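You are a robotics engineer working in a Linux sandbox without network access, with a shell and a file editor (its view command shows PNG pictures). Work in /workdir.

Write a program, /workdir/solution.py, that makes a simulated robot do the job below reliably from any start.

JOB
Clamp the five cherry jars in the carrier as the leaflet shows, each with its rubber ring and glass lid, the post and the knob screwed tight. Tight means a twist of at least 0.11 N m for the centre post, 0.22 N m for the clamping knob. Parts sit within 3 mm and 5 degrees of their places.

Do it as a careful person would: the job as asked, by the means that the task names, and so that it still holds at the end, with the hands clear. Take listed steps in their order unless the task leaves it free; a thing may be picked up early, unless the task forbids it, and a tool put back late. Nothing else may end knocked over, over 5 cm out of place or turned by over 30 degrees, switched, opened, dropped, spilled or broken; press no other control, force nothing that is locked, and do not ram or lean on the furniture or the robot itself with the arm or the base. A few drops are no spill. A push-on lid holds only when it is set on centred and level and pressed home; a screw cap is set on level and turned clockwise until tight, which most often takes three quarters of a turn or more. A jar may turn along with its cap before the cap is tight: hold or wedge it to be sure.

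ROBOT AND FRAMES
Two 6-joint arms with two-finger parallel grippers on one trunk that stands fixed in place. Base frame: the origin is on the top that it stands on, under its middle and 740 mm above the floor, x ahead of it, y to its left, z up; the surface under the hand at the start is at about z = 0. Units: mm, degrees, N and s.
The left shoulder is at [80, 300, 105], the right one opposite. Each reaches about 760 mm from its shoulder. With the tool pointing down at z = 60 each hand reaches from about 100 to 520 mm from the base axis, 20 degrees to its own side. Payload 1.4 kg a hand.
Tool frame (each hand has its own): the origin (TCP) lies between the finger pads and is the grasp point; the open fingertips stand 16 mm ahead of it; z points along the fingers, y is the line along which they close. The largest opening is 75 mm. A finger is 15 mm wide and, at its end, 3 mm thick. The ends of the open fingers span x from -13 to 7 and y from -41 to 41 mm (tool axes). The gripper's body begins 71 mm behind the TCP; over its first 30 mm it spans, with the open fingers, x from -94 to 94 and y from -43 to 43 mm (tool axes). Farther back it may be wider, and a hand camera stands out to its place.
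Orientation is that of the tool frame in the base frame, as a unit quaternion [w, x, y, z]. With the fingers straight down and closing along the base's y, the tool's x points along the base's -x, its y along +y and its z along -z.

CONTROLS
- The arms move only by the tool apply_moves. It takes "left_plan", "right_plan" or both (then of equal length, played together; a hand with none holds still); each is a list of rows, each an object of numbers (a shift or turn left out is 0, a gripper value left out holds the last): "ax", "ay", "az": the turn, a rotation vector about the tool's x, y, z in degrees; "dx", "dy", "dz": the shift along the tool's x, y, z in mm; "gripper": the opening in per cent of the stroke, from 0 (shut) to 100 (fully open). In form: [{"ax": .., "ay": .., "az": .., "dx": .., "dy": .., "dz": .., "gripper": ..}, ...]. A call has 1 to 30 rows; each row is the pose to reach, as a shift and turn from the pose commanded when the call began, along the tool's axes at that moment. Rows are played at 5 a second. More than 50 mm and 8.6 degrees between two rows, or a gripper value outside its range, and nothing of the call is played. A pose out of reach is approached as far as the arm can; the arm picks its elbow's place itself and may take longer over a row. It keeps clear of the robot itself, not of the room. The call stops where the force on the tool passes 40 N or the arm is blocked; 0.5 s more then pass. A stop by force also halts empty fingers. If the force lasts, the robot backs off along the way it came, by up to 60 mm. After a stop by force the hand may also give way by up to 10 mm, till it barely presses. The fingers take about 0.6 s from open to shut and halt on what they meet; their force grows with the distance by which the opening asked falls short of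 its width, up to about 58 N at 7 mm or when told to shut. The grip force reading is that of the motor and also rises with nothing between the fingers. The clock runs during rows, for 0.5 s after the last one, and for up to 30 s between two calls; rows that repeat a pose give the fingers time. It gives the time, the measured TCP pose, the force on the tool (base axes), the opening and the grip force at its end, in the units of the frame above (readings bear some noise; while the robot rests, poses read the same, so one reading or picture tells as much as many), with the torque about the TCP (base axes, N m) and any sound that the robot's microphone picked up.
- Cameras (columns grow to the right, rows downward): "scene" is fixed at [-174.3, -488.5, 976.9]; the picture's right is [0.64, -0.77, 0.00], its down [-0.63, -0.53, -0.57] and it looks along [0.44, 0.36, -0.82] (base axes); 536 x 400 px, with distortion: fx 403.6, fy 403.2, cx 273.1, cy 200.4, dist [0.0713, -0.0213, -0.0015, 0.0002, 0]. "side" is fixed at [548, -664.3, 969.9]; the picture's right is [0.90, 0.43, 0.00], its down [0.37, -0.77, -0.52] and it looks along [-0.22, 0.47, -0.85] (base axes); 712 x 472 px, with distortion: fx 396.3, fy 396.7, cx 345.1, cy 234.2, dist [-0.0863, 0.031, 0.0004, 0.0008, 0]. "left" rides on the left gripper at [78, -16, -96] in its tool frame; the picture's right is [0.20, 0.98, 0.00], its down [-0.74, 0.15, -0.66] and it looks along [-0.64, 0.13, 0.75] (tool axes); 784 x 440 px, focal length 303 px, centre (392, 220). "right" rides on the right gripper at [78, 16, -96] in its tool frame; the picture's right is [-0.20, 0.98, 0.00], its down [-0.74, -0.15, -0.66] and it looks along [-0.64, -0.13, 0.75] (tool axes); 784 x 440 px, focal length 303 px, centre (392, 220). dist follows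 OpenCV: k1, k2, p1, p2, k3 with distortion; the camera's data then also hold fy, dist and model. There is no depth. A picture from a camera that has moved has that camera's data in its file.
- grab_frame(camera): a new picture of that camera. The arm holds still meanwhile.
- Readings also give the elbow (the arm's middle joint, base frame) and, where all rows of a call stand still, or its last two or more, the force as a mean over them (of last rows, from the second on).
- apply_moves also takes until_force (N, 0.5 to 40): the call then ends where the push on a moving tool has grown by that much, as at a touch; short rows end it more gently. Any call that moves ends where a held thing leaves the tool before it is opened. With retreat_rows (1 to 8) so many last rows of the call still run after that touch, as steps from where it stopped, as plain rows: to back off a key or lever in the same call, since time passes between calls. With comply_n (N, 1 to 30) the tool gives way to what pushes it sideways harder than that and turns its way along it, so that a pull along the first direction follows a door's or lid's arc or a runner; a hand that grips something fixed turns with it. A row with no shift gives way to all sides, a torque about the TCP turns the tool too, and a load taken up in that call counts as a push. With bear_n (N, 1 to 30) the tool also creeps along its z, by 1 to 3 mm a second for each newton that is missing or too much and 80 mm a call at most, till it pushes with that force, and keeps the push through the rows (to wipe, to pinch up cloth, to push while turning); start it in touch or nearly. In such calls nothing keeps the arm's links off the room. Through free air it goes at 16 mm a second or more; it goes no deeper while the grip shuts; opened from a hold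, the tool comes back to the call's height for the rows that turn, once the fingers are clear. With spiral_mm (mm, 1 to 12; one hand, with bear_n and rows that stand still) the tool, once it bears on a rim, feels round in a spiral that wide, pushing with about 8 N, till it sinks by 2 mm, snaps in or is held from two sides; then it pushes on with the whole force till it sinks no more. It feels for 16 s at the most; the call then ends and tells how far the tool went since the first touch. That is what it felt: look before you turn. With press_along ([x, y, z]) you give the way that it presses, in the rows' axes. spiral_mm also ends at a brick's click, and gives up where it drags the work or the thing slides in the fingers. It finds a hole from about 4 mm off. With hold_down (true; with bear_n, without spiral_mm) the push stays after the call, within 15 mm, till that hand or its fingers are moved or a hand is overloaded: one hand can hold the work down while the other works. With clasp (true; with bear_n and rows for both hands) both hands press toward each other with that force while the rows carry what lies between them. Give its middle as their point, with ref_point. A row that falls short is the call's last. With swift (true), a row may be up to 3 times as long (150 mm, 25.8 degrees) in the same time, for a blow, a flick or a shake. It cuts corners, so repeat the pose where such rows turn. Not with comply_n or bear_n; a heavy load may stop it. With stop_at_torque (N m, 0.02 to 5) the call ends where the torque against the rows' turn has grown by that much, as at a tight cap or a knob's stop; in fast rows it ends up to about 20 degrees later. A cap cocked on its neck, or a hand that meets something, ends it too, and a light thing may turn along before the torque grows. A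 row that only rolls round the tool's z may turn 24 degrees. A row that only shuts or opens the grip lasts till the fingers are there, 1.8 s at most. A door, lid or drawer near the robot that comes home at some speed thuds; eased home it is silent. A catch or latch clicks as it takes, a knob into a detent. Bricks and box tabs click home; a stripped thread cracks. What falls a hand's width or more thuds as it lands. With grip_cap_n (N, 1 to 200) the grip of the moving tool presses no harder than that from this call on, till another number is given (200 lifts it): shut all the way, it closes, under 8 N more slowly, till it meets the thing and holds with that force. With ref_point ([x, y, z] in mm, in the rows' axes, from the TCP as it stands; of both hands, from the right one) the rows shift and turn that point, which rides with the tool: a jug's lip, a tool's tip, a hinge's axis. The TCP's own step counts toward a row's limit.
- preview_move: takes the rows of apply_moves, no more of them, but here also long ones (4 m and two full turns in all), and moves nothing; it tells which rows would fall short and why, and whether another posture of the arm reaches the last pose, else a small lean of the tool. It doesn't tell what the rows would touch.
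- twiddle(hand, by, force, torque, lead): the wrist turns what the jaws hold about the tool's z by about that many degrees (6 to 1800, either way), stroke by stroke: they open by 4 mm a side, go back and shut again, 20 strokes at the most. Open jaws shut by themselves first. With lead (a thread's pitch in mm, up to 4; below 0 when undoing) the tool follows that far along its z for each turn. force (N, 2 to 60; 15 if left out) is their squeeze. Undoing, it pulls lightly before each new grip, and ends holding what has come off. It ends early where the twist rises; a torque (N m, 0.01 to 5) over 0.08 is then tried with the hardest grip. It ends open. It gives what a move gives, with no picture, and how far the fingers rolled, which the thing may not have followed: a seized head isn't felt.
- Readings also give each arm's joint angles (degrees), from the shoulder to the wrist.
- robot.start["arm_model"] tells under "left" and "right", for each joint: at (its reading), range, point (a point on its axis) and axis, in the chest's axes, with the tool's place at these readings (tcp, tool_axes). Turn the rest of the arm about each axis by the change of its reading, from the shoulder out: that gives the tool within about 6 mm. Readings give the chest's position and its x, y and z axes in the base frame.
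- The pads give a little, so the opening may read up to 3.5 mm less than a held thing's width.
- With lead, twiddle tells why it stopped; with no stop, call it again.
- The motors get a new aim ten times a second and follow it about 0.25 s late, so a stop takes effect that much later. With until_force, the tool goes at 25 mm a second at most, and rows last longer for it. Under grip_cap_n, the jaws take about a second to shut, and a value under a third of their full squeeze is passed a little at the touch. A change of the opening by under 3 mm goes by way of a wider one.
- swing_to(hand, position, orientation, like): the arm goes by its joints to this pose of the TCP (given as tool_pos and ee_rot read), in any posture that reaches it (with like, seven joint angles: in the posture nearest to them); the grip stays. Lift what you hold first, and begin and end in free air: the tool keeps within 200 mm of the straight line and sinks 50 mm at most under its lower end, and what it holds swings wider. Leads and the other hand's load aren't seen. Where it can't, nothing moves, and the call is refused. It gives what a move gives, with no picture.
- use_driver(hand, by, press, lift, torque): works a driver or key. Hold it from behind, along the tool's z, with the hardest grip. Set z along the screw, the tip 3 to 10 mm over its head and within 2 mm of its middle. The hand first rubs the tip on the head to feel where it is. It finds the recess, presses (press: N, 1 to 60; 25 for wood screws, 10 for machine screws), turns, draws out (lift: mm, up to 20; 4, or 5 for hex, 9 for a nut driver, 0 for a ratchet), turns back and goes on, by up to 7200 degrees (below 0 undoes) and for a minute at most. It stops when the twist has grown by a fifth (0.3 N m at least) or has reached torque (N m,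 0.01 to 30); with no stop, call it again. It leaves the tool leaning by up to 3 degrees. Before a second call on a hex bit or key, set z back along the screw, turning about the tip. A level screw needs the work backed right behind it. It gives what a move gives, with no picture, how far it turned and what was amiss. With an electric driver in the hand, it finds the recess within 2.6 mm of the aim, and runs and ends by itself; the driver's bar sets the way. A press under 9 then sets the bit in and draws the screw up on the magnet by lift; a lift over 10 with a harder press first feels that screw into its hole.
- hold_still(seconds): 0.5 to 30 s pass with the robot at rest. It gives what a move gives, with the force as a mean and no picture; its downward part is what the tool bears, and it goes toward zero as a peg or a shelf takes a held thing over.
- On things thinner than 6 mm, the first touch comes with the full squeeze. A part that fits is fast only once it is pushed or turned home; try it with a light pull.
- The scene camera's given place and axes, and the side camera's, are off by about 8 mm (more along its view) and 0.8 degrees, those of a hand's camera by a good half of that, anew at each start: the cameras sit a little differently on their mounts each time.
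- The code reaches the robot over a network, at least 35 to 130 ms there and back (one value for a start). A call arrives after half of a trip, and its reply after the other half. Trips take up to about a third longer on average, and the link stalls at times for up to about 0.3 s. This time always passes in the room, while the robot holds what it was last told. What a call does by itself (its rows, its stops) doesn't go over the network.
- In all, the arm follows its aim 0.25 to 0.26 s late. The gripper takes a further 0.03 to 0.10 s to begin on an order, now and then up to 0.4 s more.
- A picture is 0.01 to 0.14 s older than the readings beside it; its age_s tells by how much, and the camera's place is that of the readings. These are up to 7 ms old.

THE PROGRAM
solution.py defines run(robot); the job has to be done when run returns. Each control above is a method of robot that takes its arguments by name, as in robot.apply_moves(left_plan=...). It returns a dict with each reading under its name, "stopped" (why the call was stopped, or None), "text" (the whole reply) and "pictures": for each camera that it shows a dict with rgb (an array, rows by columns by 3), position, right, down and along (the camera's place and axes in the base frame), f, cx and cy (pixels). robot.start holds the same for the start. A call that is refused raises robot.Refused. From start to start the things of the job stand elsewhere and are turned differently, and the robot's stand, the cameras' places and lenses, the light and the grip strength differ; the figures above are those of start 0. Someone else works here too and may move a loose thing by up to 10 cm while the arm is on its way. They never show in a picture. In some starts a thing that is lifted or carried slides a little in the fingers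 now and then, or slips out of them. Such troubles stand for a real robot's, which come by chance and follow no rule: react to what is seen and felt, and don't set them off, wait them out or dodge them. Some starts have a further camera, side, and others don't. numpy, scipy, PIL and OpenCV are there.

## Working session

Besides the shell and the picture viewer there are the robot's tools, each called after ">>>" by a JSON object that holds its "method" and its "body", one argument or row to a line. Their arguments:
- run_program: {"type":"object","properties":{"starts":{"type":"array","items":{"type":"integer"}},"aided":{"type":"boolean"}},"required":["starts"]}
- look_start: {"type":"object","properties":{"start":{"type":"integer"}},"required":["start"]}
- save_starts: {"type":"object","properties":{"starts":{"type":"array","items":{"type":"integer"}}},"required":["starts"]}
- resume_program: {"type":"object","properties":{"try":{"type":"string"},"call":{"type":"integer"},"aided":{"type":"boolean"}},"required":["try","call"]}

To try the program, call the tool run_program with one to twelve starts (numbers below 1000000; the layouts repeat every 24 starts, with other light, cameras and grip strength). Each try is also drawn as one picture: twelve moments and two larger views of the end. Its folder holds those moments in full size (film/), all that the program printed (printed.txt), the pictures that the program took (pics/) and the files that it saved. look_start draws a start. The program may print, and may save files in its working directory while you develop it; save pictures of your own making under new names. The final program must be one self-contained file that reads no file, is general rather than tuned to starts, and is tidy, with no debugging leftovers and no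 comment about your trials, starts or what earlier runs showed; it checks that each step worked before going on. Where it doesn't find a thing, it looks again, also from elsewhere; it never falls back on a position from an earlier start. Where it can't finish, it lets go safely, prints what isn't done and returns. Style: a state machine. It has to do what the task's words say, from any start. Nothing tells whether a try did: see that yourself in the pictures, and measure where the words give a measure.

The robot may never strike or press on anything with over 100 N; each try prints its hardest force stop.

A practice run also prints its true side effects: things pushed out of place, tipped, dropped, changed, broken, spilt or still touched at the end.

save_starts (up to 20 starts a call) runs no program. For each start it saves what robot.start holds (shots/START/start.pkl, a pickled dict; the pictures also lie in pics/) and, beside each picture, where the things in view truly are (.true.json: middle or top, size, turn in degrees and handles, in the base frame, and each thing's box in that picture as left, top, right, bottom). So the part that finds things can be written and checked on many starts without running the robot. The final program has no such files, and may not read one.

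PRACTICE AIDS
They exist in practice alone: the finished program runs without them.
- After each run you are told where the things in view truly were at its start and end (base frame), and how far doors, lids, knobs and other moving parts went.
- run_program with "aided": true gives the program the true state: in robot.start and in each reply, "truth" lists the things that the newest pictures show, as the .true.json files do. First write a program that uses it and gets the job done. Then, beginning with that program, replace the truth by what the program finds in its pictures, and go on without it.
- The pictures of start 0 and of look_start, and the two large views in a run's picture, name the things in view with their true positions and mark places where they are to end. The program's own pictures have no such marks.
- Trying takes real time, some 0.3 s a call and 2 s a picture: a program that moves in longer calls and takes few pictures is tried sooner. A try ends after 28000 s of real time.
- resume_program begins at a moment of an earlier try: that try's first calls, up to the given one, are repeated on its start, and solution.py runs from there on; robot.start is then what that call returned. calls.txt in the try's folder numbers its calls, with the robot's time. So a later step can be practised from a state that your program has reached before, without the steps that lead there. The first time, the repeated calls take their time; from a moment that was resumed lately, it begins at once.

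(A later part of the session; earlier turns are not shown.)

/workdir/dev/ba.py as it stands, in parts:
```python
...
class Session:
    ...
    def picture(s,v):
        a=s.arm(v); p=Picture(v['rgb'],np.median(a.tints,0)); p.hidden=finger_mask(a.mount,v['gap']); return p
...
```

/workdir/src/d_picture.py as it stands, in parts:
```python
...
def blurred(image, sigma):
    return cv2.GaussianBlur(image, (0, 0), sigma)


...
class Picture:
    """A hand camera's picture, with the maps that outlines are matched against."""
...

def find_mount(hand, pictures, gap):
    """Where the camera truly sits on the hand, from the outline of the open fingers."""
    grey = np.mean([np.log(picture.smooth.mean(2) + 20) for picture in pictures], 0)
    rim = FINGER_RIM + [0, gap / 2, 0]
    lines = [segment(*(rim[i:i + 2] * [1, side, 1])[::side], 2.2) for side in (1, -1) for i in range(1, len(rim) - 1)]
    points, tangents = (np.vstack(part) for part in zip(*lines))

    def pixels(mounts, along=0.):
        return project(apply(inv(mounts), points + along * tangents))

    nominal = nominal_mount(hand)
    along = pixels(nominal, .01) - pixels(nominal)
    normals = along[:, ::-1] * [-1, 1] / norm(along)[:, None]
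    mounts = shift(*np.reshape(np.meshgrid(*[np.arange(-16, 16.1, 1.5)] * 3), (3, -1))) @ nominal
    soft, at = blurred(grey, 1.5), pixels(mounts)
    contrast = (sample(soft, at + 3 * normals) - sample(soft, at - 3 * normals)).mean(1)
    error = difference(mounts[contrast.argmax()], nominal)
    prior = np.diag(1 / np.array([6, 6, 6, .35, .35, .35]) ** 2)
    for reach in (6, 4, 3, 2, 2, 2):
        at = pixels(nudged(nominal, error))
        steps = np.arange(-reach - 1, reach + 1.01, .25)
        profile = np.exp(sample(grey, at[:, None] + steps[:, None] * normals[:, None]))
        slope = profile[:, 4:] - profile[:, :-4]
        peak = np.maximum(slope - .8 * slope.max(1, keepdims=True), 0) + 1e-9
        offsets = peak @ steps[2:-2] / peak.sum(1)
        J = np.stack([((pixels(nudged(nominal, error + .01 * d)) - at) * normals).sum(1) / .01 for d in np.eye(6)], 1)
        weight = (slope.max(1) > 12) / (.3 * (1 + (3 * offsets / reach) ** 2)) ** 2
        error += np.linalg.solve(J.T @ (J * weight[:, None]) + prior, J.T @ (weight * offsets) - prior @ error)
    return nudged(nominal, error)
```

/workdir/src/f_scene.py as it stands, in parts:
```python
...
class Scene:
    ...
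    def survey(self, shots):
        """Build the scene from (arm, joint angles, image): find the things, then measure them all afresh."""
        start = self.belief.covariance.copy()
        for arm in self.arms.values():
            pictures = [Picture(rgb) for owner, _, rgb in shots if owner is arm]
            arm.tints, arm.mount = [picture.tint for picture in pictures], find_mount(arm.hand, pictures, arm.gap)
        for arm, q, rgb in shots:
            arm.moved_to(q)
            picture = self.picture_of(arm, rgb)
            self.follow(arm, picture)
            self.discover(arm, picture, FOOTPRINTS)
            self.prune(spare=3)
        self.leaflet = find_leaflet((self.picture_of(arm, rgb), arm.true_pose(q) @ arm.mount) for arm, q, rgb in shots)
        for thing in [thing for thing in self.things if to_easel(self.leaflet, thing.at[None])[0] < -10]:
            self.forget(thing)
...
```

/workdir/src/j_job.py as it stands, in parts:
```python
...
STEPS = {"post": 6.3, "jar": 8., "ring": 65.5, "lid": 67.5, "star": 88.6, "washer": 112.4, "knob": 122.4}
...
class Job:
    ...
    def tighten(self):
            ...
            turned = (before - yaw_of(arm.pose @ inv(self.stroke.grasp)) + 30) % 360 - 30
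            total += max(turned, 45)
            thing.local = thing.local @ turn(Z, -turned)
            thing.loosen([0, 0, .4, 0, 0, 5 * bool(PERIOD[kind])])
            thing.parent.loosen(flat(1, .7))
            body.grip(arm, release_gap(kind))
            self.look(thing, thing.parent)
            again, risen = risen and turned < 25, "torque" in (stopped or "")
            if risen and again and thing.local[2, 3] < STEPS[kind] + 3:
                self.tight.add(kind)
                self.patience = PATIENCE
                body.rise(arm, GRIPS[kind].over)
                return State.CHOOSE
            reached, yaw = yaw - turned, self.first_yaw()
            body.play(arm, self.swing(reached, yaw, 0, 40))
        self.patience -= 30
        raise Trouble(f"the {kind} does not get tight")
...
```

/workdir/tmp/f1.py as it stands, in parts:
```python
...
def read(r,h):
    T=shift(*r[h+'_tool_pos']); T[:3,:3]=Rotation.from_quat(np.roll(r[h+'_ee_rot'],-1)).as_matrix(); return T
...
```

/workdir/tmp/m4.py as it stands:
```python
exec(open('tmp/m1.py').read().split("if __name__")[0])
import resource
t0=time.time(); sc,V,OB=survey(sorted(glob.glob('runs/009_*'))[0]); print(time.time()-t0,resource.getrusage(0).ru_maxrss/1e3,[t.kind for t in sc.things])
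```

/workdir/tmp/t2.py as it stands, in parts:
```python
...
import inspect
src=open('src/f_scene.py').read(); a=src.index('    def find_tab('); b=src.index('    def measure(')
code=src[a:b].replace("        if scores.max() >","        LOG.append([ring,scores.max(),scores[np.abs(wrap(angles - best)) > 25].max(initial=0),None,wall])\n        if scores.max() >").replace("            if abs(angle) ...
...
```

```bash
cd /workdir; cat runs/024_start28/printed.txt; cut -c1-190 runs/024_start28/trace.txt | head -190
```

```text
671 CHOOSE   t=1365 cpu=1
671 APPROACH knob right at [472 -82 -0] pitch 16 -> [327 -0 122] t=1365 cpu=2
  672 7r hand[-67.8 30.8 113.2 0.1 -0.2 4.9] F[-1 0 0] Tz -0.02 gap 59.8/0  
  673 LOOK seen hand[-68.2 31.6 113.2 0.1 -0.1 5.0] LLWkRLLSP 
  674 7r hand[1.2 -0.3 46.5 0.1 -0.2 -0.3] F[-1 -1 1] Tz -0.03 gap 59.8/0  
  675 LOOK seen hand[1.1 -0.7 46.6 0.3 -0.2 -0.3] kR 
675 GRASP knob  t=1370 cpu=3
  676 7r hand[-0.3 -1.1 10.9 -0.1 0.0 0.1] F[1 0 1] Tz -0.04 gap 59.8/0  
  677 LOOK seen hand[0.0 -1.3 10.6 -0.0 -0.1 -0.0] kR 
  678 4r hand[0.2 0.7 -0.8 -0.2 0.3 0.3] F[-4 -1 -1] Tz -0.02 gap 59.8/0  
  679 LOOK seen hand[0.5 -0.3 -0.8 -0.3 0.3 0.3] k 
  680 2r hand[1.2 -0.0 0.2 -0.2 0.1 0.3] F[1 0 1] Tz -0.04 gap 36.0/40  
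  681 5r rel[144.6 -81.7 -105.7] tilt 0.3 yaw 0 F[1 -1 -2] Tz -0.01 gap 36.0/40  
  682 LOOK seen rel[146.3 -81.6 -105.8] tilt 2.4 yaw -0 kR inhand[-1.3 -0.1 -0.2 -0.0 1.9 0.3]
682 CARRY knob  t=1378 cpu=4
  683 8r rel[76.0 -46.8 5.9] tilt 0.6 yaw 5 F[0 1 -1] Tz 0.02 gap 36.0/40  
  684 LOOK seen STRAYED-knob rel[77.3 -46.6 4.8] tilt 1.8 yaw 5 LLWkRLLS inhand[-1.1 -0.4 0.6 -0.3 -0.3 0.4]
  685 7r rel[-0.1 2.1 35.7] tilt 0.3 yaw 7 F[-3 -2 -2] Tz 0.01 gap 36.0/40  
  686 LOOK seen rel[0.0 2.2 36.0] tilt 0.5 yaw 7 LLWkRRLLSP inhand[-1.1 -0.5 0.8 -0.5 -0.4 0.4]
  687 6r rel[-0.6 -0.4 16.9] tilt 0.6 yaw 7 F[1 1 1] Tz -0.03 gap 36.0/40  
  688 LOOK seen rel[-1.0 -0.2 16.8] tilt 0.5 yaw 7 LLWkRRLLSP inhand[-1.1 -0.5 0.8 -0.5 -0.4 0.4]
688 SEAT knob  t=1386 cpu=6
  689 4r rel[1.1 -0.0 9.7] tilt 0.2 yaw 7 F[2 3 1] Tz 0.01 gap 36.0/40  
  690 3r rel[-0.3 -0.4 12.3] tilt 0.3 yaw 7 F[2 2 1] Tz -0.04 gap 36.0/39  
  691 4r rel[-1.0 -0.8 8.6] tilt 0.0 yaw 7 F[1 1 6] Tz 0.00 gap 36.0/39  
  692 LOOK seen rel[-1.3 -0.4 8.9] tilt 0.2 yaw 7 LLWkRRRLLSP inhand[-1.1 -0.5 0.8 -0.4 -0.5 0.4]
  693 4r rel[0.0 0.3 14.7] tilt 0.4 yaw 7 F[-3 -1 -2] Tz -0.01 gap 36.0/40  
  694 LOOK seen rel[0.2 0.2 14.6] tilt 0.6 yaw 7 LLWkRRLLSP inhand[-1.1 -0.5 0.8 -0.4 -0.6 0.4]
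  695 3r rel[-0.0 -0.1 12.1] tilt 0.2 yaw 7 F[-1 -2 -0] Tz -0.05 gap 36.0/40  
  696 4r rel[-1.2 -0.3 8.1] tilt 0.2 yaw 7 F[0 1 9] Tz 0.02 gap 36.0/40  
  697 LOOK seen rel[-1.5 0.1 9.0] tilt 0.2 yaw 7 LLWkRRRLLSP inhand[-1.0 -0.5 0.7 -0.4 -0.6 0.4]
  698 4r rel[0.6 0.3 12.9] tilt 0.1 yaw 7 F[-3 -3 -2] Tz -0.02 gap 36.0/40  
  699 LOOK seen rel[0.3 0.4 12.3] tilt 0.1 yaw 7 LLWkRRLLSP inhand[-1.0 -0.5 0.7 -0.4 -0.7 0.4]
  700 3r rel[-0.4 -0.6 11.2] tilt 0.2 yaw 7 F[-2 -2 -1] Tz 0.02 gap 36.0/40  
  701 4r rel[0.9 0.3 7.6] tilt 0.6 yaw 7 F[2 3 8] Tz -0.02 gap 36.0/40  
  702 LOOK seen rel[1.0 0.9 8.0] tilt 0.6 yaw 7 LLWkRRLLSP inhand[-1.1 -0.5 0.7 -0.3 -0.7 0.4]
702 RELEASE knob  t=1400 cpu=9
  703 2r rel[0.4 0.1 7.0] tilt 0.4 yaw 7 F[0 -0 1] Tz 0.04 gap 45.1/0  
  704 6r rel[0.0 -0.0 7.0] tilt 0.0 yaw -0 F[1 0 -0] Tz 0.02 gap 45.1/0  
704 CHECK knob  t=1404 cpu=9
  705 LOOK seen rel[0.0 0.0 8.5] tilt 0.0 yaw -0 LLWkRRLLSP 
OFFSET True [0.0 8.5 0.0 0.0] 
705 CHOOSE   t=1404 cpu=9
705 STRADDLE knob  t=1404 cpu=9
  706 19r hand[-56.0 -513.3 171.2] yaw -51 z 130.9 carrier[326.9 -0.4 -0.0] F[0 -1 2] Tz -0.01 gap 45.1/0  
  707 20r hand[0.4 0.6 17.5] yaw -1 z 130.9 carrier[326.9 -0.4 -0.0] F[-2 3 -2] Tz 0.00 gap 59.1/0  
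  708 LOOK seen hand[1.1 1.0 17.8] yaw -0 z 131.0 carrier[326.9 -0.4 -0.0] LLWKRRRLLSP 
  709 4r hand[-1.4 1.8 2.7] yaw -0 z 131.0 carrier[326.9 -0.4 -0.0] F[3 -3 2] Tz 0.02 gap 59.1/0  
  710 LOOK seen hand[-1.4 1.8 2.2] yaw -0 z 131.0 carrier[326.9 -0.4 -0.0] LLWKRRRLLSP 
710 TIGHTEN knob left pitch 16 0..-108 t=1416 cpu=11
  711 3r hand[0.0 0.3 1.7] yaw 0 z 131.0 carrier[326.9 -0.4 -0.0] F[-1 -1 0] Tz 0.04 gap 59.1/0  
  712 2r hand[-0.3 -0.1 0.4] yaw 0 z 131.0 carrier[326.9 -0.4 -0.0] F[3 -2 1] Tz 0.00 gap 36.0/40  
  713 18r hand[0.7 0.3 -0.3] yaw -107 z 131.0 carrier[326.9 -0.4 -0.0] F[-3 2 0] Tz 0.03 gap 36.0/39 stop_at_torque  
  714 2r hand[0.3 -0.4 0.1] yaw -107 z 131.0 carrier[326.9 -0.4 -0.0] F[-3 2 -1] Tz 0.00 gap 45.1/0  
  715 LOOK seen hand[0.4 0.2 0.7] yaw -107 z 130.8 carrier[326.9 -0.8 0.0] LLWKLLS 
  716 18r hand[0.5 -1.2 0.1] yaw -1 z 130.8 carrier[326.9 -0.8 0.0] F[-0 1 -0] Tz -0.02 gap 45.1/0  
  717 3r hand[-0.6 -0.5 -0.7] yaw 0 z 130.8 carrier[326.9 -0.8 0.0] F[-2 3 -2] Tz -0.02 gap 45.1/0  
  718 2r hand[-0.3 0.8 -0.5] yaw 0 z 130.8 carrier[326.9 -0.8 0.0] F[2 -1 5] Tz 0.04 gap 36.0/39  
  719 18r hand[0.4 0.7 -1.0] yaw -107 z 130.8 carrier[326.9 -0.8 0.0] F[-1 1 -0] Tz 0.07 gap 36.0/40 stop_at_torque  
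  720 2r hand[0.8 0.8 -1.4] yaw -108 z 130.8 carrier[326.9 -0.8 0.0] F[-2 2 -0] Tz 0.00 gap 45.1/0  
  721 LOOK seen hand[0.4 0.4 -0.5] yaw -108 z 130.4 carrier[327.3 -0.5 0.1] LLWKLLS 
  722 18r hand[-1.1 -2.2 -1.7] yaw -0 z 130.4 carrier[327.3 -0.5 0.1] F[3 -1 1] Tz 0.02 gap 45.1/0  
  723 3r hand[0.3 0.2 0.6] yaw 0 z 130.4 carrier[327.3 -0.5 0.1] F[-2 2 -2] Tz -0.03 gap 45.1/0  
  724 2r hand[0.5 0.7 0.8] yaw 0 z 130.4 carrier[327.3 -0.5 0.1] F[2 -0 3] Tz 0.03 gap 36.0/40  
  725 18r hand[-1.0 -1.3 0.1] yaw -107 z 130.4 carrier[327.3 -0.5 0.1] F[-3 2 -0] Tz 0.04 gap 36.0/40 stop_at_torque  
  726 2r hand[-1.1 -0.1 -1.5] yaw -107 z 130.4 carrier[327.3 -0.5 0.1] F[1 -2 1] Tz -0.01 gap 45.1/0  
  727 LOOK seen hand[-0.2 0.7 -1.0] yaw -107 z 130.1 carrier[326.6 -1.0 -0.1] LLWKLLS 
  728 18r hand[1.0 -0.1 0.3] yaw -1 z 130.1 carrier[326.6 -1.0 -0.1] F[-2 3 -2] Tz 0.02 gap 45.1/0  
  729 3r hand[-0.1 -0.1 0.2] yaw 0 z 130.1 carrier[326.6 -1.0 -0.1] F[-1 2 -2] Tz -0.03 gap 45.1/0  
  730 2r hand[0.0 0.6 -0.4] yaw 0 z 130.1 carrier[326.6 -1.0 -0.1] F[0 1 -0] Tz -0.01 gap 36.0/39  
  731 18r hand[0.5 0.4 -0.7] yaw -107 z 130.1 carrier[326.6 -1.0 -0.1] F[-0 1 1] Tz 0.07 gap 36.0/40 stop_at_torque  
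  732 2r hand[0.4 0.9 -2.0] yaw -108 z 130.1 carrier[326.6 -1.0 -0.1] F[2 -1 1] Tz 0.03 gap 45.1/0  
  733 LOOK seen hand[-0.2 0.2 -1.5] yaw -108 z 129.7 carrier[327.2 -0.5 0.0] LLWKLLS 
  734 18r hand[-0.8 -2.0 0.1] yaw -1 z 129.7 carrier[327.2 -0.5 0.0] F[-1 2 -2] Tz -0.04 gap 45.1/0  
  735 3r hand[-0.5 -0.3 0.8] yaw 0 z 129.7 carrier[327.2 -0.5 0.0] F[0 1 -1] Tz -0.01 gap 45.1/0  
  736 2r hand[-0.2 0.4 -0.0] yaw 0 z 129.7 carrier[327.2 -0.5 0.0] F[-1 1 0] Tz -0.04 gap 36.0/39  
  737 18r hand[0.4 0.4 -0.5] yaw -107 z 129.7 carrier[327.2 -0.5 0.0] F[-3 3 -0] Tz 0.06 gap 36.0/39 stop_at_torque  
  738 2r hand[0.2 1.1 -1.2] yaw -107 z 129.7 carrier[327.2 -0.5 0.0] F[-0 -0 1] Tz 0.02 gap 45.1/0  
  739 LOOK seen hand[0.3 0.7 -0.6] yaw -107 z 129.3 carrier[327.1 -0.2 0.1] LLWKLLS 
  740 18r hand[0.3 -1.0 0.1] yaw -1 z 129.3 carrier[327.1 -0.2 0.1] F[-3 2 -2] Tz -0.01 gap 45.1/0  
  741 3r hand[-0.5 0.4 -2.1] yaw -0 z 129.3 carrier[327.1 -0.2 0.1] F[3 -2 2] Tz -0.02 gap 45.1/0  
  742 3r hand[0.6 -0.4 -0.4] yaw 0 z 129.3 carrier[327.1 -0.2 0.1] F[0 -0 -1] Tz 0.01 gap 45.1/0  
  743 2r hand[0.8 0.2 -0.3] yaw 0 z 129.3 carrier[327.1 -0.2 0.1] F[-1 2 0] Tz 0.00 gap 36.0/40  
  744 18r hand[-0.8 -1.5 -0.7] yaw -107 z 129.3 carrier[327.1 -0.2 0.1] F[-4 4 -0] Tz 0.05 gap 36.0/39 stop_at_torque  
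  745 2r hand[-0.7 -1.5 -0.8] yaw -107 z 129.3 carrier[327.1 -0.2 0.1] F[-0 0 -0] Tz 0.01 gap 45.1/0  
  746 LOOK seen hand[-0.0 -0.7 -0.0] yaw -107 z 129.0 carrier[326.7 -0.8 0.0] LLWKLLS 
  747 18r hand[0.9 0.9 0.8] yaw -1 z 129.0 carrier[326.7 -0.8 0.0] F[2 -2 2] Tz -0.04 gap 45.1/0  
  748 3r hand[0.0 0.5 -0.5] yaw -0 z 129.0 carrier[326.7 -0.8 0.0] F[-1 1 -1] Tz -0.05 gap 45.1/0  
  749 2r hand[-0.4 0.6 -0.5] yaw -0 z 129.0 carrier[326.7 -0.8 0.0] F[-1 1 1] Tz -0.03 gap 36.0/40  
  750 18r hand[-0.2 0.3 -0.7] yaw -107 z 129.0 carrier[326.7 -0.8 0.0] F[-2 2 0] Tz 0.06 gap 36.0/40 stop_at_torque  
  751 2r hand[0.2 -0.6 -0.3] yaw -107 z 129.0 carrier[326.7 -0.8 0.0] F[-0 1 -0] Tz -0.02 gap 45.1/0  
  752 LOOK seen hand[0.3 -0.5 0.6] yaw -107 z 128.6 carrier[326.6 -0.8 -0.1] LLWKLLS 
  753 17r hand[0.8 -0.4 0.1] yaw -1 z 128.6 carrier[326.6 -0.8 -0.1] F[-2 2 -1] Tz -0.01 gap 45.1/0  
  754 3r hand[0.2 0.4 -0.6] yaw 0 z 128.6 carrier[326.6 -0.8 -0.1] F[0 -1 -1] Tz -0.01 gap 45.1/0  
  755 2r hand[-0.5 0.4 -1.0] yaw 0 z 128.6 carrier[326.6 -0.8 -0.1] F[-0 1 1] Tz -0.03 gap 36.0/40  
  756 18r hand[0.3 0.5 -1.4] yaw -107 z 128.6 carrier[326.6 -0.8 -0.1] F[1 -3 3] Tz 0.05 gap 36.0/39 stop_at_torque  
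  757 2r hand[0.5 0.5 -1.5] yaw -107 z 128.6 carrier[326.6 -0.8 -0.1] F[-1 -0 1] Tz -0.02 gap 45.1/0  
  758 LOOK seen hand[0.3 0.4 -0.8] yaw -107 z 128.3 carrier[326.8 -0.8 0.1] LLWKLLS 
  759 18r hand[-1.3 -0.2 0.1] yaw -1 z 128.3 carrier[326.8 -0.8 0.1] F[-2 3 -2] Tz -0.04 gap 45.1/0  
  760 3r hand[-0.3 -0.5 0.2] yaw -0 z 128.3 carrier[326.8 -0.8 0.1] F[-2 4 -2] Tz -0.05 gap 45.1/0  
  761 2r hand[0.5 0.6 0.3] yaw 0 z 128.3 carrier[326.8 -0.8 0.1] F[-3 3 -0] Tz 0.01 gap 36.0/39  
  762 18r hand[0.3 0.1 -0.5] yaw -107 z 128.3 carrier[326.8 -0.8 0.1] F[-2 3 0] Tz 0.04 gap 36.0/39 stop_at_torque  
  763 2r hand[-0.1 -0.1 -2.2] yaw -108 z 128.3 carrier[326.8 -0.8 0.1] F[-3 2 -2] Tz 0.00 gap 45.1/0  
  764 LOOK seen hand[0.2 0.1 -1.2] yaw -108 z 127.9 carrier[326.6 -1.0 -0.1] LLWKLLS 
  765 18r hand[0.0 -0.2 0.0] yaw -0 z 127.9 carrier[326.6 -1.0 -0.1] F[-1 2 -1] Tz -0.01 gap 45.1/0  
  766 3r hand[-0.4 0.4 -1.0] yaw -0 z 127.9 carrier[326.6 -1.0 -0.1] F[1 -1 0] Tz 0.00 gap 45.1/0  
  767 2r hand[0.0 0.6 -1.0] yaw -0 z 127.9 carrier[326.6 -1.0 -0.1] F[0 -0 0] Tz 0.01 gap 36.0/40  
  768 18r hand[0.9 0.7 -1.1] yaw -107 z 127.9 carrier[326.6 -1.0 -0.1] F[-2 2 -0] Tz 0.05 gap 36.0/40 stop_at_torque  
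  769 2r hand[1.0 0.7 -1.2] yaw -107 z 127.9 carrier[326.6 -1.0 -0.1] F[1 -1 1] Tz -0.01 gap 45.1/0  
  770 LOOK seen hand[0.3 0.3 -0.6] yaw -107 z 127.5 carrier[327.3 -0.6 0.1] LLWKLLS 
  771 18r hand[-1.8 -1.7 0.2] yaw -1 z 127.5 carrier[327.3 -0.6 0.1] F[-2 3 -2] Tz -0.01 gap 45.1/0  
  772 3r hand[-1.4 0.6 -1.5] yaw -0 z 127.5 carrier[327.3 -0.6 0.1] F[2 -2 1] Tz -0.04 gap 45.1/0  
  773 3r hand[1.0 -0.3 1.6] yaw 0 z 127.5 carrier[327.3 -0.6 0.1] F[-2 3 -1] Tz -0.04 gap 45.1/0  
  774 2r hand[1.0 0.6 1.6] yaw 0 z 127.5 carrier[327.3 -0.6 0.1] F[-2 2 1] Tz 0.02 gap 36.0/39  
  775 18r hand[-0.4 -0.4 0.6] yaw -107 z 127.5 carrier[327.3 -0.6 0.1] F[1 -1 9] Tz 0.09 gap 36.0/40 stop_at_torque  
  776 2r hand[-0.8 -0.1 0.1] yaw -107 z 127.5 carrier[327.3 -0.6 0.1] F[0 -2 0] Tz -0.01 gap 45.1/0  
  777 LOOK seen hand[-0.4 -0.1 0.8] yaw -107 z 127.1 carrier[327.1 -0.6 0.0] LLWKLLS 
  778 18r hand[1.3 -1.1 -2.2] yaw -1 z 127.1 carrier[327.1 -0.6 0.0] F[-1 1 -1] Tz -0.03 gap 45.1/0  
  779 3r hand[0.2 0.4 0.1] yaw 0 z 127.1 carrier[327.1 -0.6 0.0] F[-3 3 -2] Tz -0.03 gap 45.1/0  
  780 2r hand[-0.2 0.4 0.5] yaw 0 z 127.1 carrier[327.1 -0.6 0.0] F[3 -2 5] Tz 0.01 gap 36.0/40  
  781 18r hand[-0.2 0.1 -0.2] yaw -107 z 127.1 carrier[327.1 -0.6 0.0] F[-3 2 3] Tz 0.05 gap 36.0/40 stop_at_torque  
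  782 2r hand[0.2 0.9 -2.3] yaw -107 z 127.1 carrier[327.1 -0.6 0.0] F[-0 -1 0] Tz 0.00 gap 45.1/0  
  783 LOOK seen hand[0.1 0.6 -1.7] yaw -107 z 126.8 carrier[327.1 -0.4 0.1] LLWKLLS 
  784 18r hand[-0.0 -1.5 -1.0] yaw -1 z 126.8 carrier[327.1 -0.4 0.1] F[-2 2 -1] Tz -0.05 gap 45.1/0  
  785 3r hand[0.5 0.2 0.4] yaw -0 z 126.8 carrier[327.1 -0.4 0.1] F[-2 2 -2] Tz -0.03 gap 45.1/0  
  786 2r hand[-0.0 0.6 0.9] yaw -0 z 126.8 carrier[327.1 -0.4 0.1] F[2 -2 4] Tz -0.02 gap 36.0/39  
  787 18r hand[0.6 0.5 -0.2] yaw -108 z 126.8 carrier[327.1 -0.4 0.1] F[-3 3 1] Tz 0.03 gap 36.0/40 stop_at_torque  
  788 2r hand[-0.3 0.7 -2.0] yaw -108 z 126.8 carrier[327.1 -0.4 0.1] F[-1 1 -1] Tz 0.04 gap 45.1/0  
  789 LOOK seen hand[-0.1 1.0 -1.6] yaw -108 z 126.4 carrier[327.0 -0.5 0.0] LLWKLLS 
  790 18r hand[1.1 -1.4 1.1] yaw -1 z 126.4 carrier[327.0 -0.5 0.0] F[-2 3 -2] Tz -0.01 gap 45.1/0  
  791 3r hand[-1.2 0.7 -1.4] yaw -0 z 126.4 carrier[327.0 -0.5 0.0] F[2 -2 1] Tz -0.01 gap 45.1/0  
  792 2r hand[-0.8 0.5 -1.3] yaw 0 z 126.4 carrier[327.0 -0.5 0.0] F[-3 2 -0] Tz -0.04 gap 36.0/40  
  793 18r hand[0.5 0.4 -1.9] yaw -107 z 126.4 carrier[327.0 -0.5 0.0] F[-4 4 -0] Tz 0.04 gap 36.0/40 stop_at_torque  
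  794 2r hand[-0.1 1.1 -2.1] yaw -108 z 126.4 carrier[327.0 -0.5 0.0] F[2 -1 1] Tz 0.05 gap 45.1/0  
  795 LOOK seen hand[0.3 1.1 -1.9] yaw -108 z 126.0 carrier[326.7 -0.5 0.0] LLWKLLS 
  796 18r hand[0.0 -0.8 1.5] yaw -1 z 126.0 carrier[326.7 -0.5 0.0] F[-1 2 -2] Tz -0.03 gap 45.1/0  
  797 3r hand[0.7 -0.1 -0.2] yaw -0 z 126.0 carrier[326.7 -0.5 0.0] F[-1 1 -1] Tz -0.02 gap 45.1/0  
  798 2r hand[-0.1 -0.0 -0.8] yaw -0 z 126.0 carrier[326.7 -0.5 0.0] F[-1 3 -1] Tz -0.01 gap 36.0/39  
  799 18r hand[0.2 -0.3 -0.8] yaw -107 z 126.0 carrier[326.7 -0.5 0.0] F[-2 2 1] Tz 0.02 gap 36.0/39 stop_at_torque  
  800 2r hand[0.3 -0.2 -0.7] yaw -107 z 126.0 carrier[326.7 -0.5 0.0] F[-1 1 -1] Tz 0.02 gap 45.1/0  
  801 LOOK seen hand[0.4 0.3 0.1] yaw -107 z 125.6 carrier[326.7 -0.9 -0.0] LLWKLLS 
  802 17r hand[0.6 0.0 -0.0] yaw -1 z 125.6 carrier[326.7 -0.9 -0.0] F[-1 2 -2] Tz -0.01 gap 45.1/0  
  803 3r hand[-0.4 0.3 -0.6] yaw 0 z 125.6 carrier[326.7 -0.9 -0.0] F[1 -2 1] Tz 0.00 gap 45.1/0  
  804 2r hand[-0.2 0.7 -0.2] yaw 1 z 125.6 carrier[326.7 -0.9 -0.0] F[2 -2 5] Tz 0.01 gap 36.0/39  
  805 18r hand[0.4 0.5 -0.8] yaw -107 z 125.6 carrier[326.7 -0.9 -0.0] F[-2 3 1] Tz 0.07 gap 36.0/40 stop_at_torque  
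  806 2r hand[-0.1 -0.0 -2.6] yaw -108 z 125.6 carrier[326.7 -0.9 -0.0] F[-1 1 -1] Tz 0.00 gap 45.1/0  
  807 LOOK seen hand[-0.1 0.0 -2.3] yaw -108 z 125.3 carrier[326.7 -0.9 0.0] LLWKLLS 
  808 18r hand[0.1 -0.8 1.6] yaw -1 z 125.3 carrier[326.7 -0.9 0.0] F[-1 3 -1] Tz -0.02 gap 45.1/0  
  809 3r hand[-0.8 0.0 -0.4] yaw 0 z 125.3 carrier[326.7 -0.9 0.0] F[-2 2 -1] Tz 0.02 gap 45.1/0  
  810 2r hand[-0.6 0.6 -0.6] yaw 0 z 125.3 carrier[326.7 -0.9 0.0] F[0 1 -1] Tz -0.01 gap 36.0/40  
  811 18r hand[1.4 1.3 -1.4] yaw -108 z 125.3 carrier[326.7 -0.9 0.0] F[-5 3 1] Tz 0.01 gap 36.0/40 stop_at_torque  
  812 2r hand[1.2 1.5 -2.7] yaw -108 z 125.3 carrier[326.7 -0.9 0.0] F[1 -2 0] Tz 0.01 gap 45.1/0  
  813 LOOK seen hand[0.7 0.9 -2.2] yaw -108 z 124.9 carrier[327.1 -0.4 0.2] LLWKLLS 
  814 18r hand[-1.0 -2.0 1.0] yaw -1 z 124.9 carrier[327.1 -0.4 0.2] F[1 0 1] Tz -0.01 gap 45.1/0  
  815 3r hand[-0.4 0.2 0.4] yaw -0 z 124.9 carrier[327.1 -0.4 0.2] F[-1 0 0] Tz -0.02 gap 45.1/0  
  816 2r hand[-0.5 0.9 -0.0] yaw -0 z 124.9 carrier[327.1 -0.4 0.2] F[2 -2 5] Tz -0.03 gap 36.0/39  
  817 18r hand[0.5 0.9 -0.2] yaw -107 z 124.9 carrier[327.1 -0.4 0.2] F[-3 4 0] Tz 0.04 gap 36.0/40 stop_at_torque  
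  818 2r hand[0.1 0.8 -1.3] yaw -107 z 124.9 carrier[327.1 -0.4 0.2] F[0 -2 1] Tz 0.03 gap 45.1/0  
  819 LOOK seen hand[0.1 0.6 -0.8] yaw -107 z 124.5 carrier[327.1 -0.2 0.1] LLWKLLS 
  820 18r hand[0.5 -1.3 -0.5] yaw -1 z 124.5 carrier[327.1 -0.2 0.1] F[-2 2 -2] Tz 0.03 gap 45.1/0  
  821 3r hand[0.2 0.4 0.8] yaw -0 z 124.5 carrier[327.1 -0.2 0.1] F[-2 2 -1] Tz -0.03 gap 45.1/0  
  822 2r hand[0.2 0.5 0.2] yaw 0 z 124.5 carrier[327.1 -0.2 0.1] F[2 -1 2] Tz 0.01 gap 36.0/40  
  823 18r hand[0.1 -0.1 -0.5] yaw -107 z 124.5 carrier[327.1 -0.2 0.1] F[-2 2 0] Tz 0.05 gap 36.0/39 stop_at_torque  
  824 2r hand[-0.1 0.3 -0.9] yaw -108 z 124.5 carrier[327.1 -0.2 0.1] F[0 0 1] Tz 0.02 gap 45.1/0  
  825 LOOK seen hand[0.2 0.4 -0.3] yaw -108 z 124.2 carrier[327.0 -0.3 0.0] LLWKLLS 
  826 18r hand[-0.2 -1.7 -0.6] yaw -1 z 124.2 carrier[327.0 -0.3 0.0] F[-0 1 -1] Tz -0.03 gap 45.1/0  
  827 3r hand[-0.7 0.7 -0.7] yaw 0 z 124.2 carrier[327.0 -0.3 0.0] F[3 -2 1] Tz 0.01 gap 45.1/0  
  828 2r hand[-0.4 -0.1 -1.1] yaw 0 z 124.2 carrier[327.0 -0.3 0.0] F[-1 1 -0] Tz -0.03 gap 36.0/40  
  829 18r hand[0.1 0.3 -1.2] yaw -107 z 124.2 carrier[327.0 -0.3 0.0] F[-1 1 -0] Tz 0.08 gap 36.0/40 stop_at_torque  
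  830 2r hand[-0.1 0.9 -0.3] yaw -107 z 124.2 carrier[327.0 -0.3 0.0] F[-2 2 -2] Tz 0.02 gap 45.1/0  
  831 LOOK seen hand[0.5 1.4 -0.1] yaw -107 z 123.8 carrier[326.6 -0.8 -0.2] LLWKLLS 
  832 17r hand[0.1 0.1 -1.3] yaw -1 z 123.8 carrier[326.6 -0.8 -0.2] F[2 -1 1] Tz -0.05 gap 45.1/0  
  833 3r hand[0.5 -0.1 1.2] yaw 0 z 123.8 carrier[326.6 -0.8 -0.2] F[-1 3 -1] Tz -0.02 gap 45.1/0  
  834 2r hand[0.2 0.2 0.9] yaw 0 z 123.8 carrier[326.6 -0.8 -0.2] F[2 -2 5] Tz 0.02 gap 36.0/39  
  835 18r hand[0.7 0.1 0.7] yaw -91 z 123.8 carrier[326.6 -0.8 -0.2] F[-0 0 0] Tz -0.11 gap 36.0/39 stop_at_torque STOP stopped in row 15 (left hand): the torque grew by the amount asked; th
  836 2r hand[-0.1 0.4 -0.6] yaw -90 z 123.8 carrier[326.6 -0.8 -0.2] F[2 -1 2] Tz -0.03 gap 45.1/0  
  837 LOOK seen hand[-0.5 -0.1 -0.5] yaw -90 z 123.7 carrier[326.8 -0.4 0.1] LLLWKRJLSP 
  838 15r hand[1.2 -0.8 0.8] yaw 0 z 123.7 carrier[326.8 -0.4 0.1] F[-1 1 -1] Tz -0.05 gap 45.1/0  
  839 3r hand[-0.6 0.5 -0.7] yaw 0 z 123.7 carrier[326.8 -0.4 0.1] F[-0 1 -1] Tz 0.01 gap 45.1/0  
  840 2r hand[-0.4 0.0 -0.6] yaw 0 z 123.7 carrier[326.8 -0.4 0.1] F[1 -3 4] Tz 0.00 gap 36.0/39  
  841 30r hand[-0.0 -0.3 -0.8] yaw -1 z 123.7 carrier[326.8 -0.4 0.1] F[-2 3 1] Tz -0.10 gap 36.0/40 stop_at_torque STOP stopped in row 3 (left hand): the torque grew by the amount asked; th
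  842 2r hand[0.1 -0.4 -0.9] yaw -1 z 123.7 carrier[326.8 -0.4 0.1] F[-1 2 -0] Tz -0.03 gap 45.1/0  
  843 LOOK seen hand[0.5 -0.2 -0.7] yaw -1 z 123.9 carrier[326.5 -0.5 -0.2] LLWKRRLSP 
  844 6r hand[0.3 -0.4 30.6] yaw -1 z 123.9 carrier[326.5 -0.5 -0.2] F[-4 4 -3] Tz -0.02 gap 45.1/0  
844 CHOOSE   t=1693 cpu=24
844 FINISH carrier  t=1693 cpu=24
  845 18r rel[0.0 0.0 -122.4] tilt 0.0 yaw -0 F[1 0 2] Tz -0.01 gap 45.1/0  
```

View /workdir/runs/024_start28/film.png

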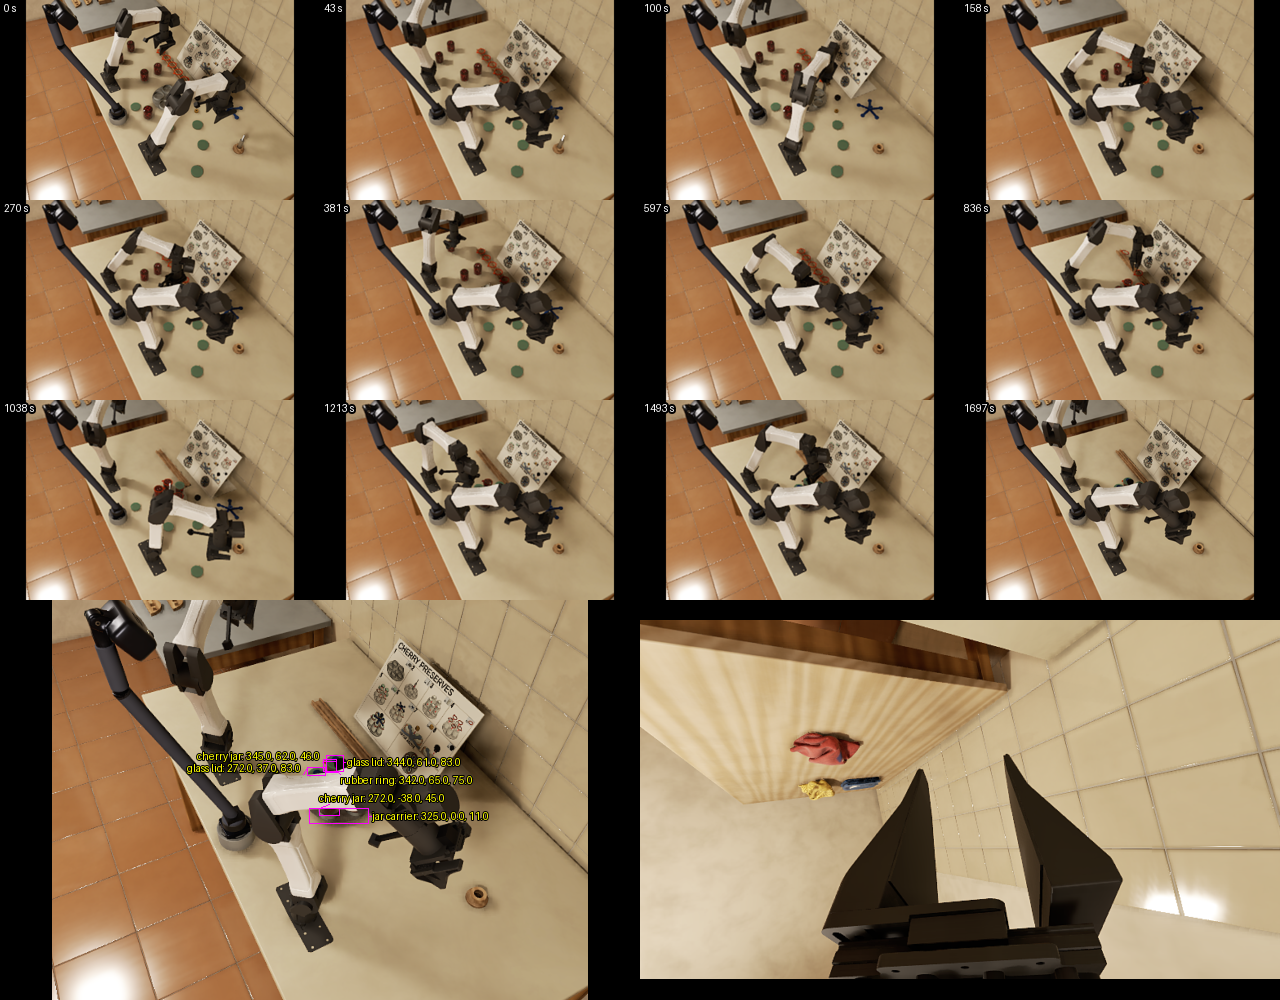

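```bash
cd /workdir && python - <<'E'
p='src/f_scene.py'; s=open(p).read()
s=s.replace('''            pictures = [Picture(rgb) for owner, _, rgb in shots if owner is arm]
            arm.tints, arm.mount = [picture.tint for picture in pictures], find_mount(arm.hand, pictures, arm.gap)
''','''            images = [rgb for owner, _, rgb in shots if owner is arm]
            arm.tints, arm.mount = [Picture(rgb).tint for rgb in images], find_mount(arm.hand, images, arm.gap)
''')
open(p,'w').write(s)
p='src/d_picture.py'; s=open(p).read()
s=s.replace("def find_mount(hand, pictures, gap):","def find_mount(hand, images, gap):")
s=s.replace("grey = np.mean([np.log(picture.smooth.mean(2) + 20) for picture in pictures], 0)","grey = np.mean([np.log(blurred(rgb.mean(2, np.float32), .7) + 20) for rgb in images], 0)")
open(p,'w').write(s)
p='src/j_job.py'; s=open(p).read()
s=s.replace("thing.local[2, 3] < STEPS[kind] + 3:","thing.local[2, 3] < STEPS[kind] + 4:")
open(p,'w').write(s)
E
timeout 300 python tmp/m4.py; python dev/build.py dev/hook.py
(nohup sh -c 'for i in $(seq 1 60); do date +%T; free -m | sed -n 2p; ps -eo rss,pcpu,args --sort=-rss | head -4 | cut -c1-100; sleep 15; done' > tmp/mon.txt 2>&1 &)
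```

```text
17.883485078811646 258.272 ['carrier', 'jar', 'knob', 'ring', 'ring', 'ring', 'jar', 'jar', 'ring', 'jar', 'jar', 'ring', 'lid', 'washer', 'lid', 'lid', 'lid', 'lid', 'star', 'stand']
2159 lines
```

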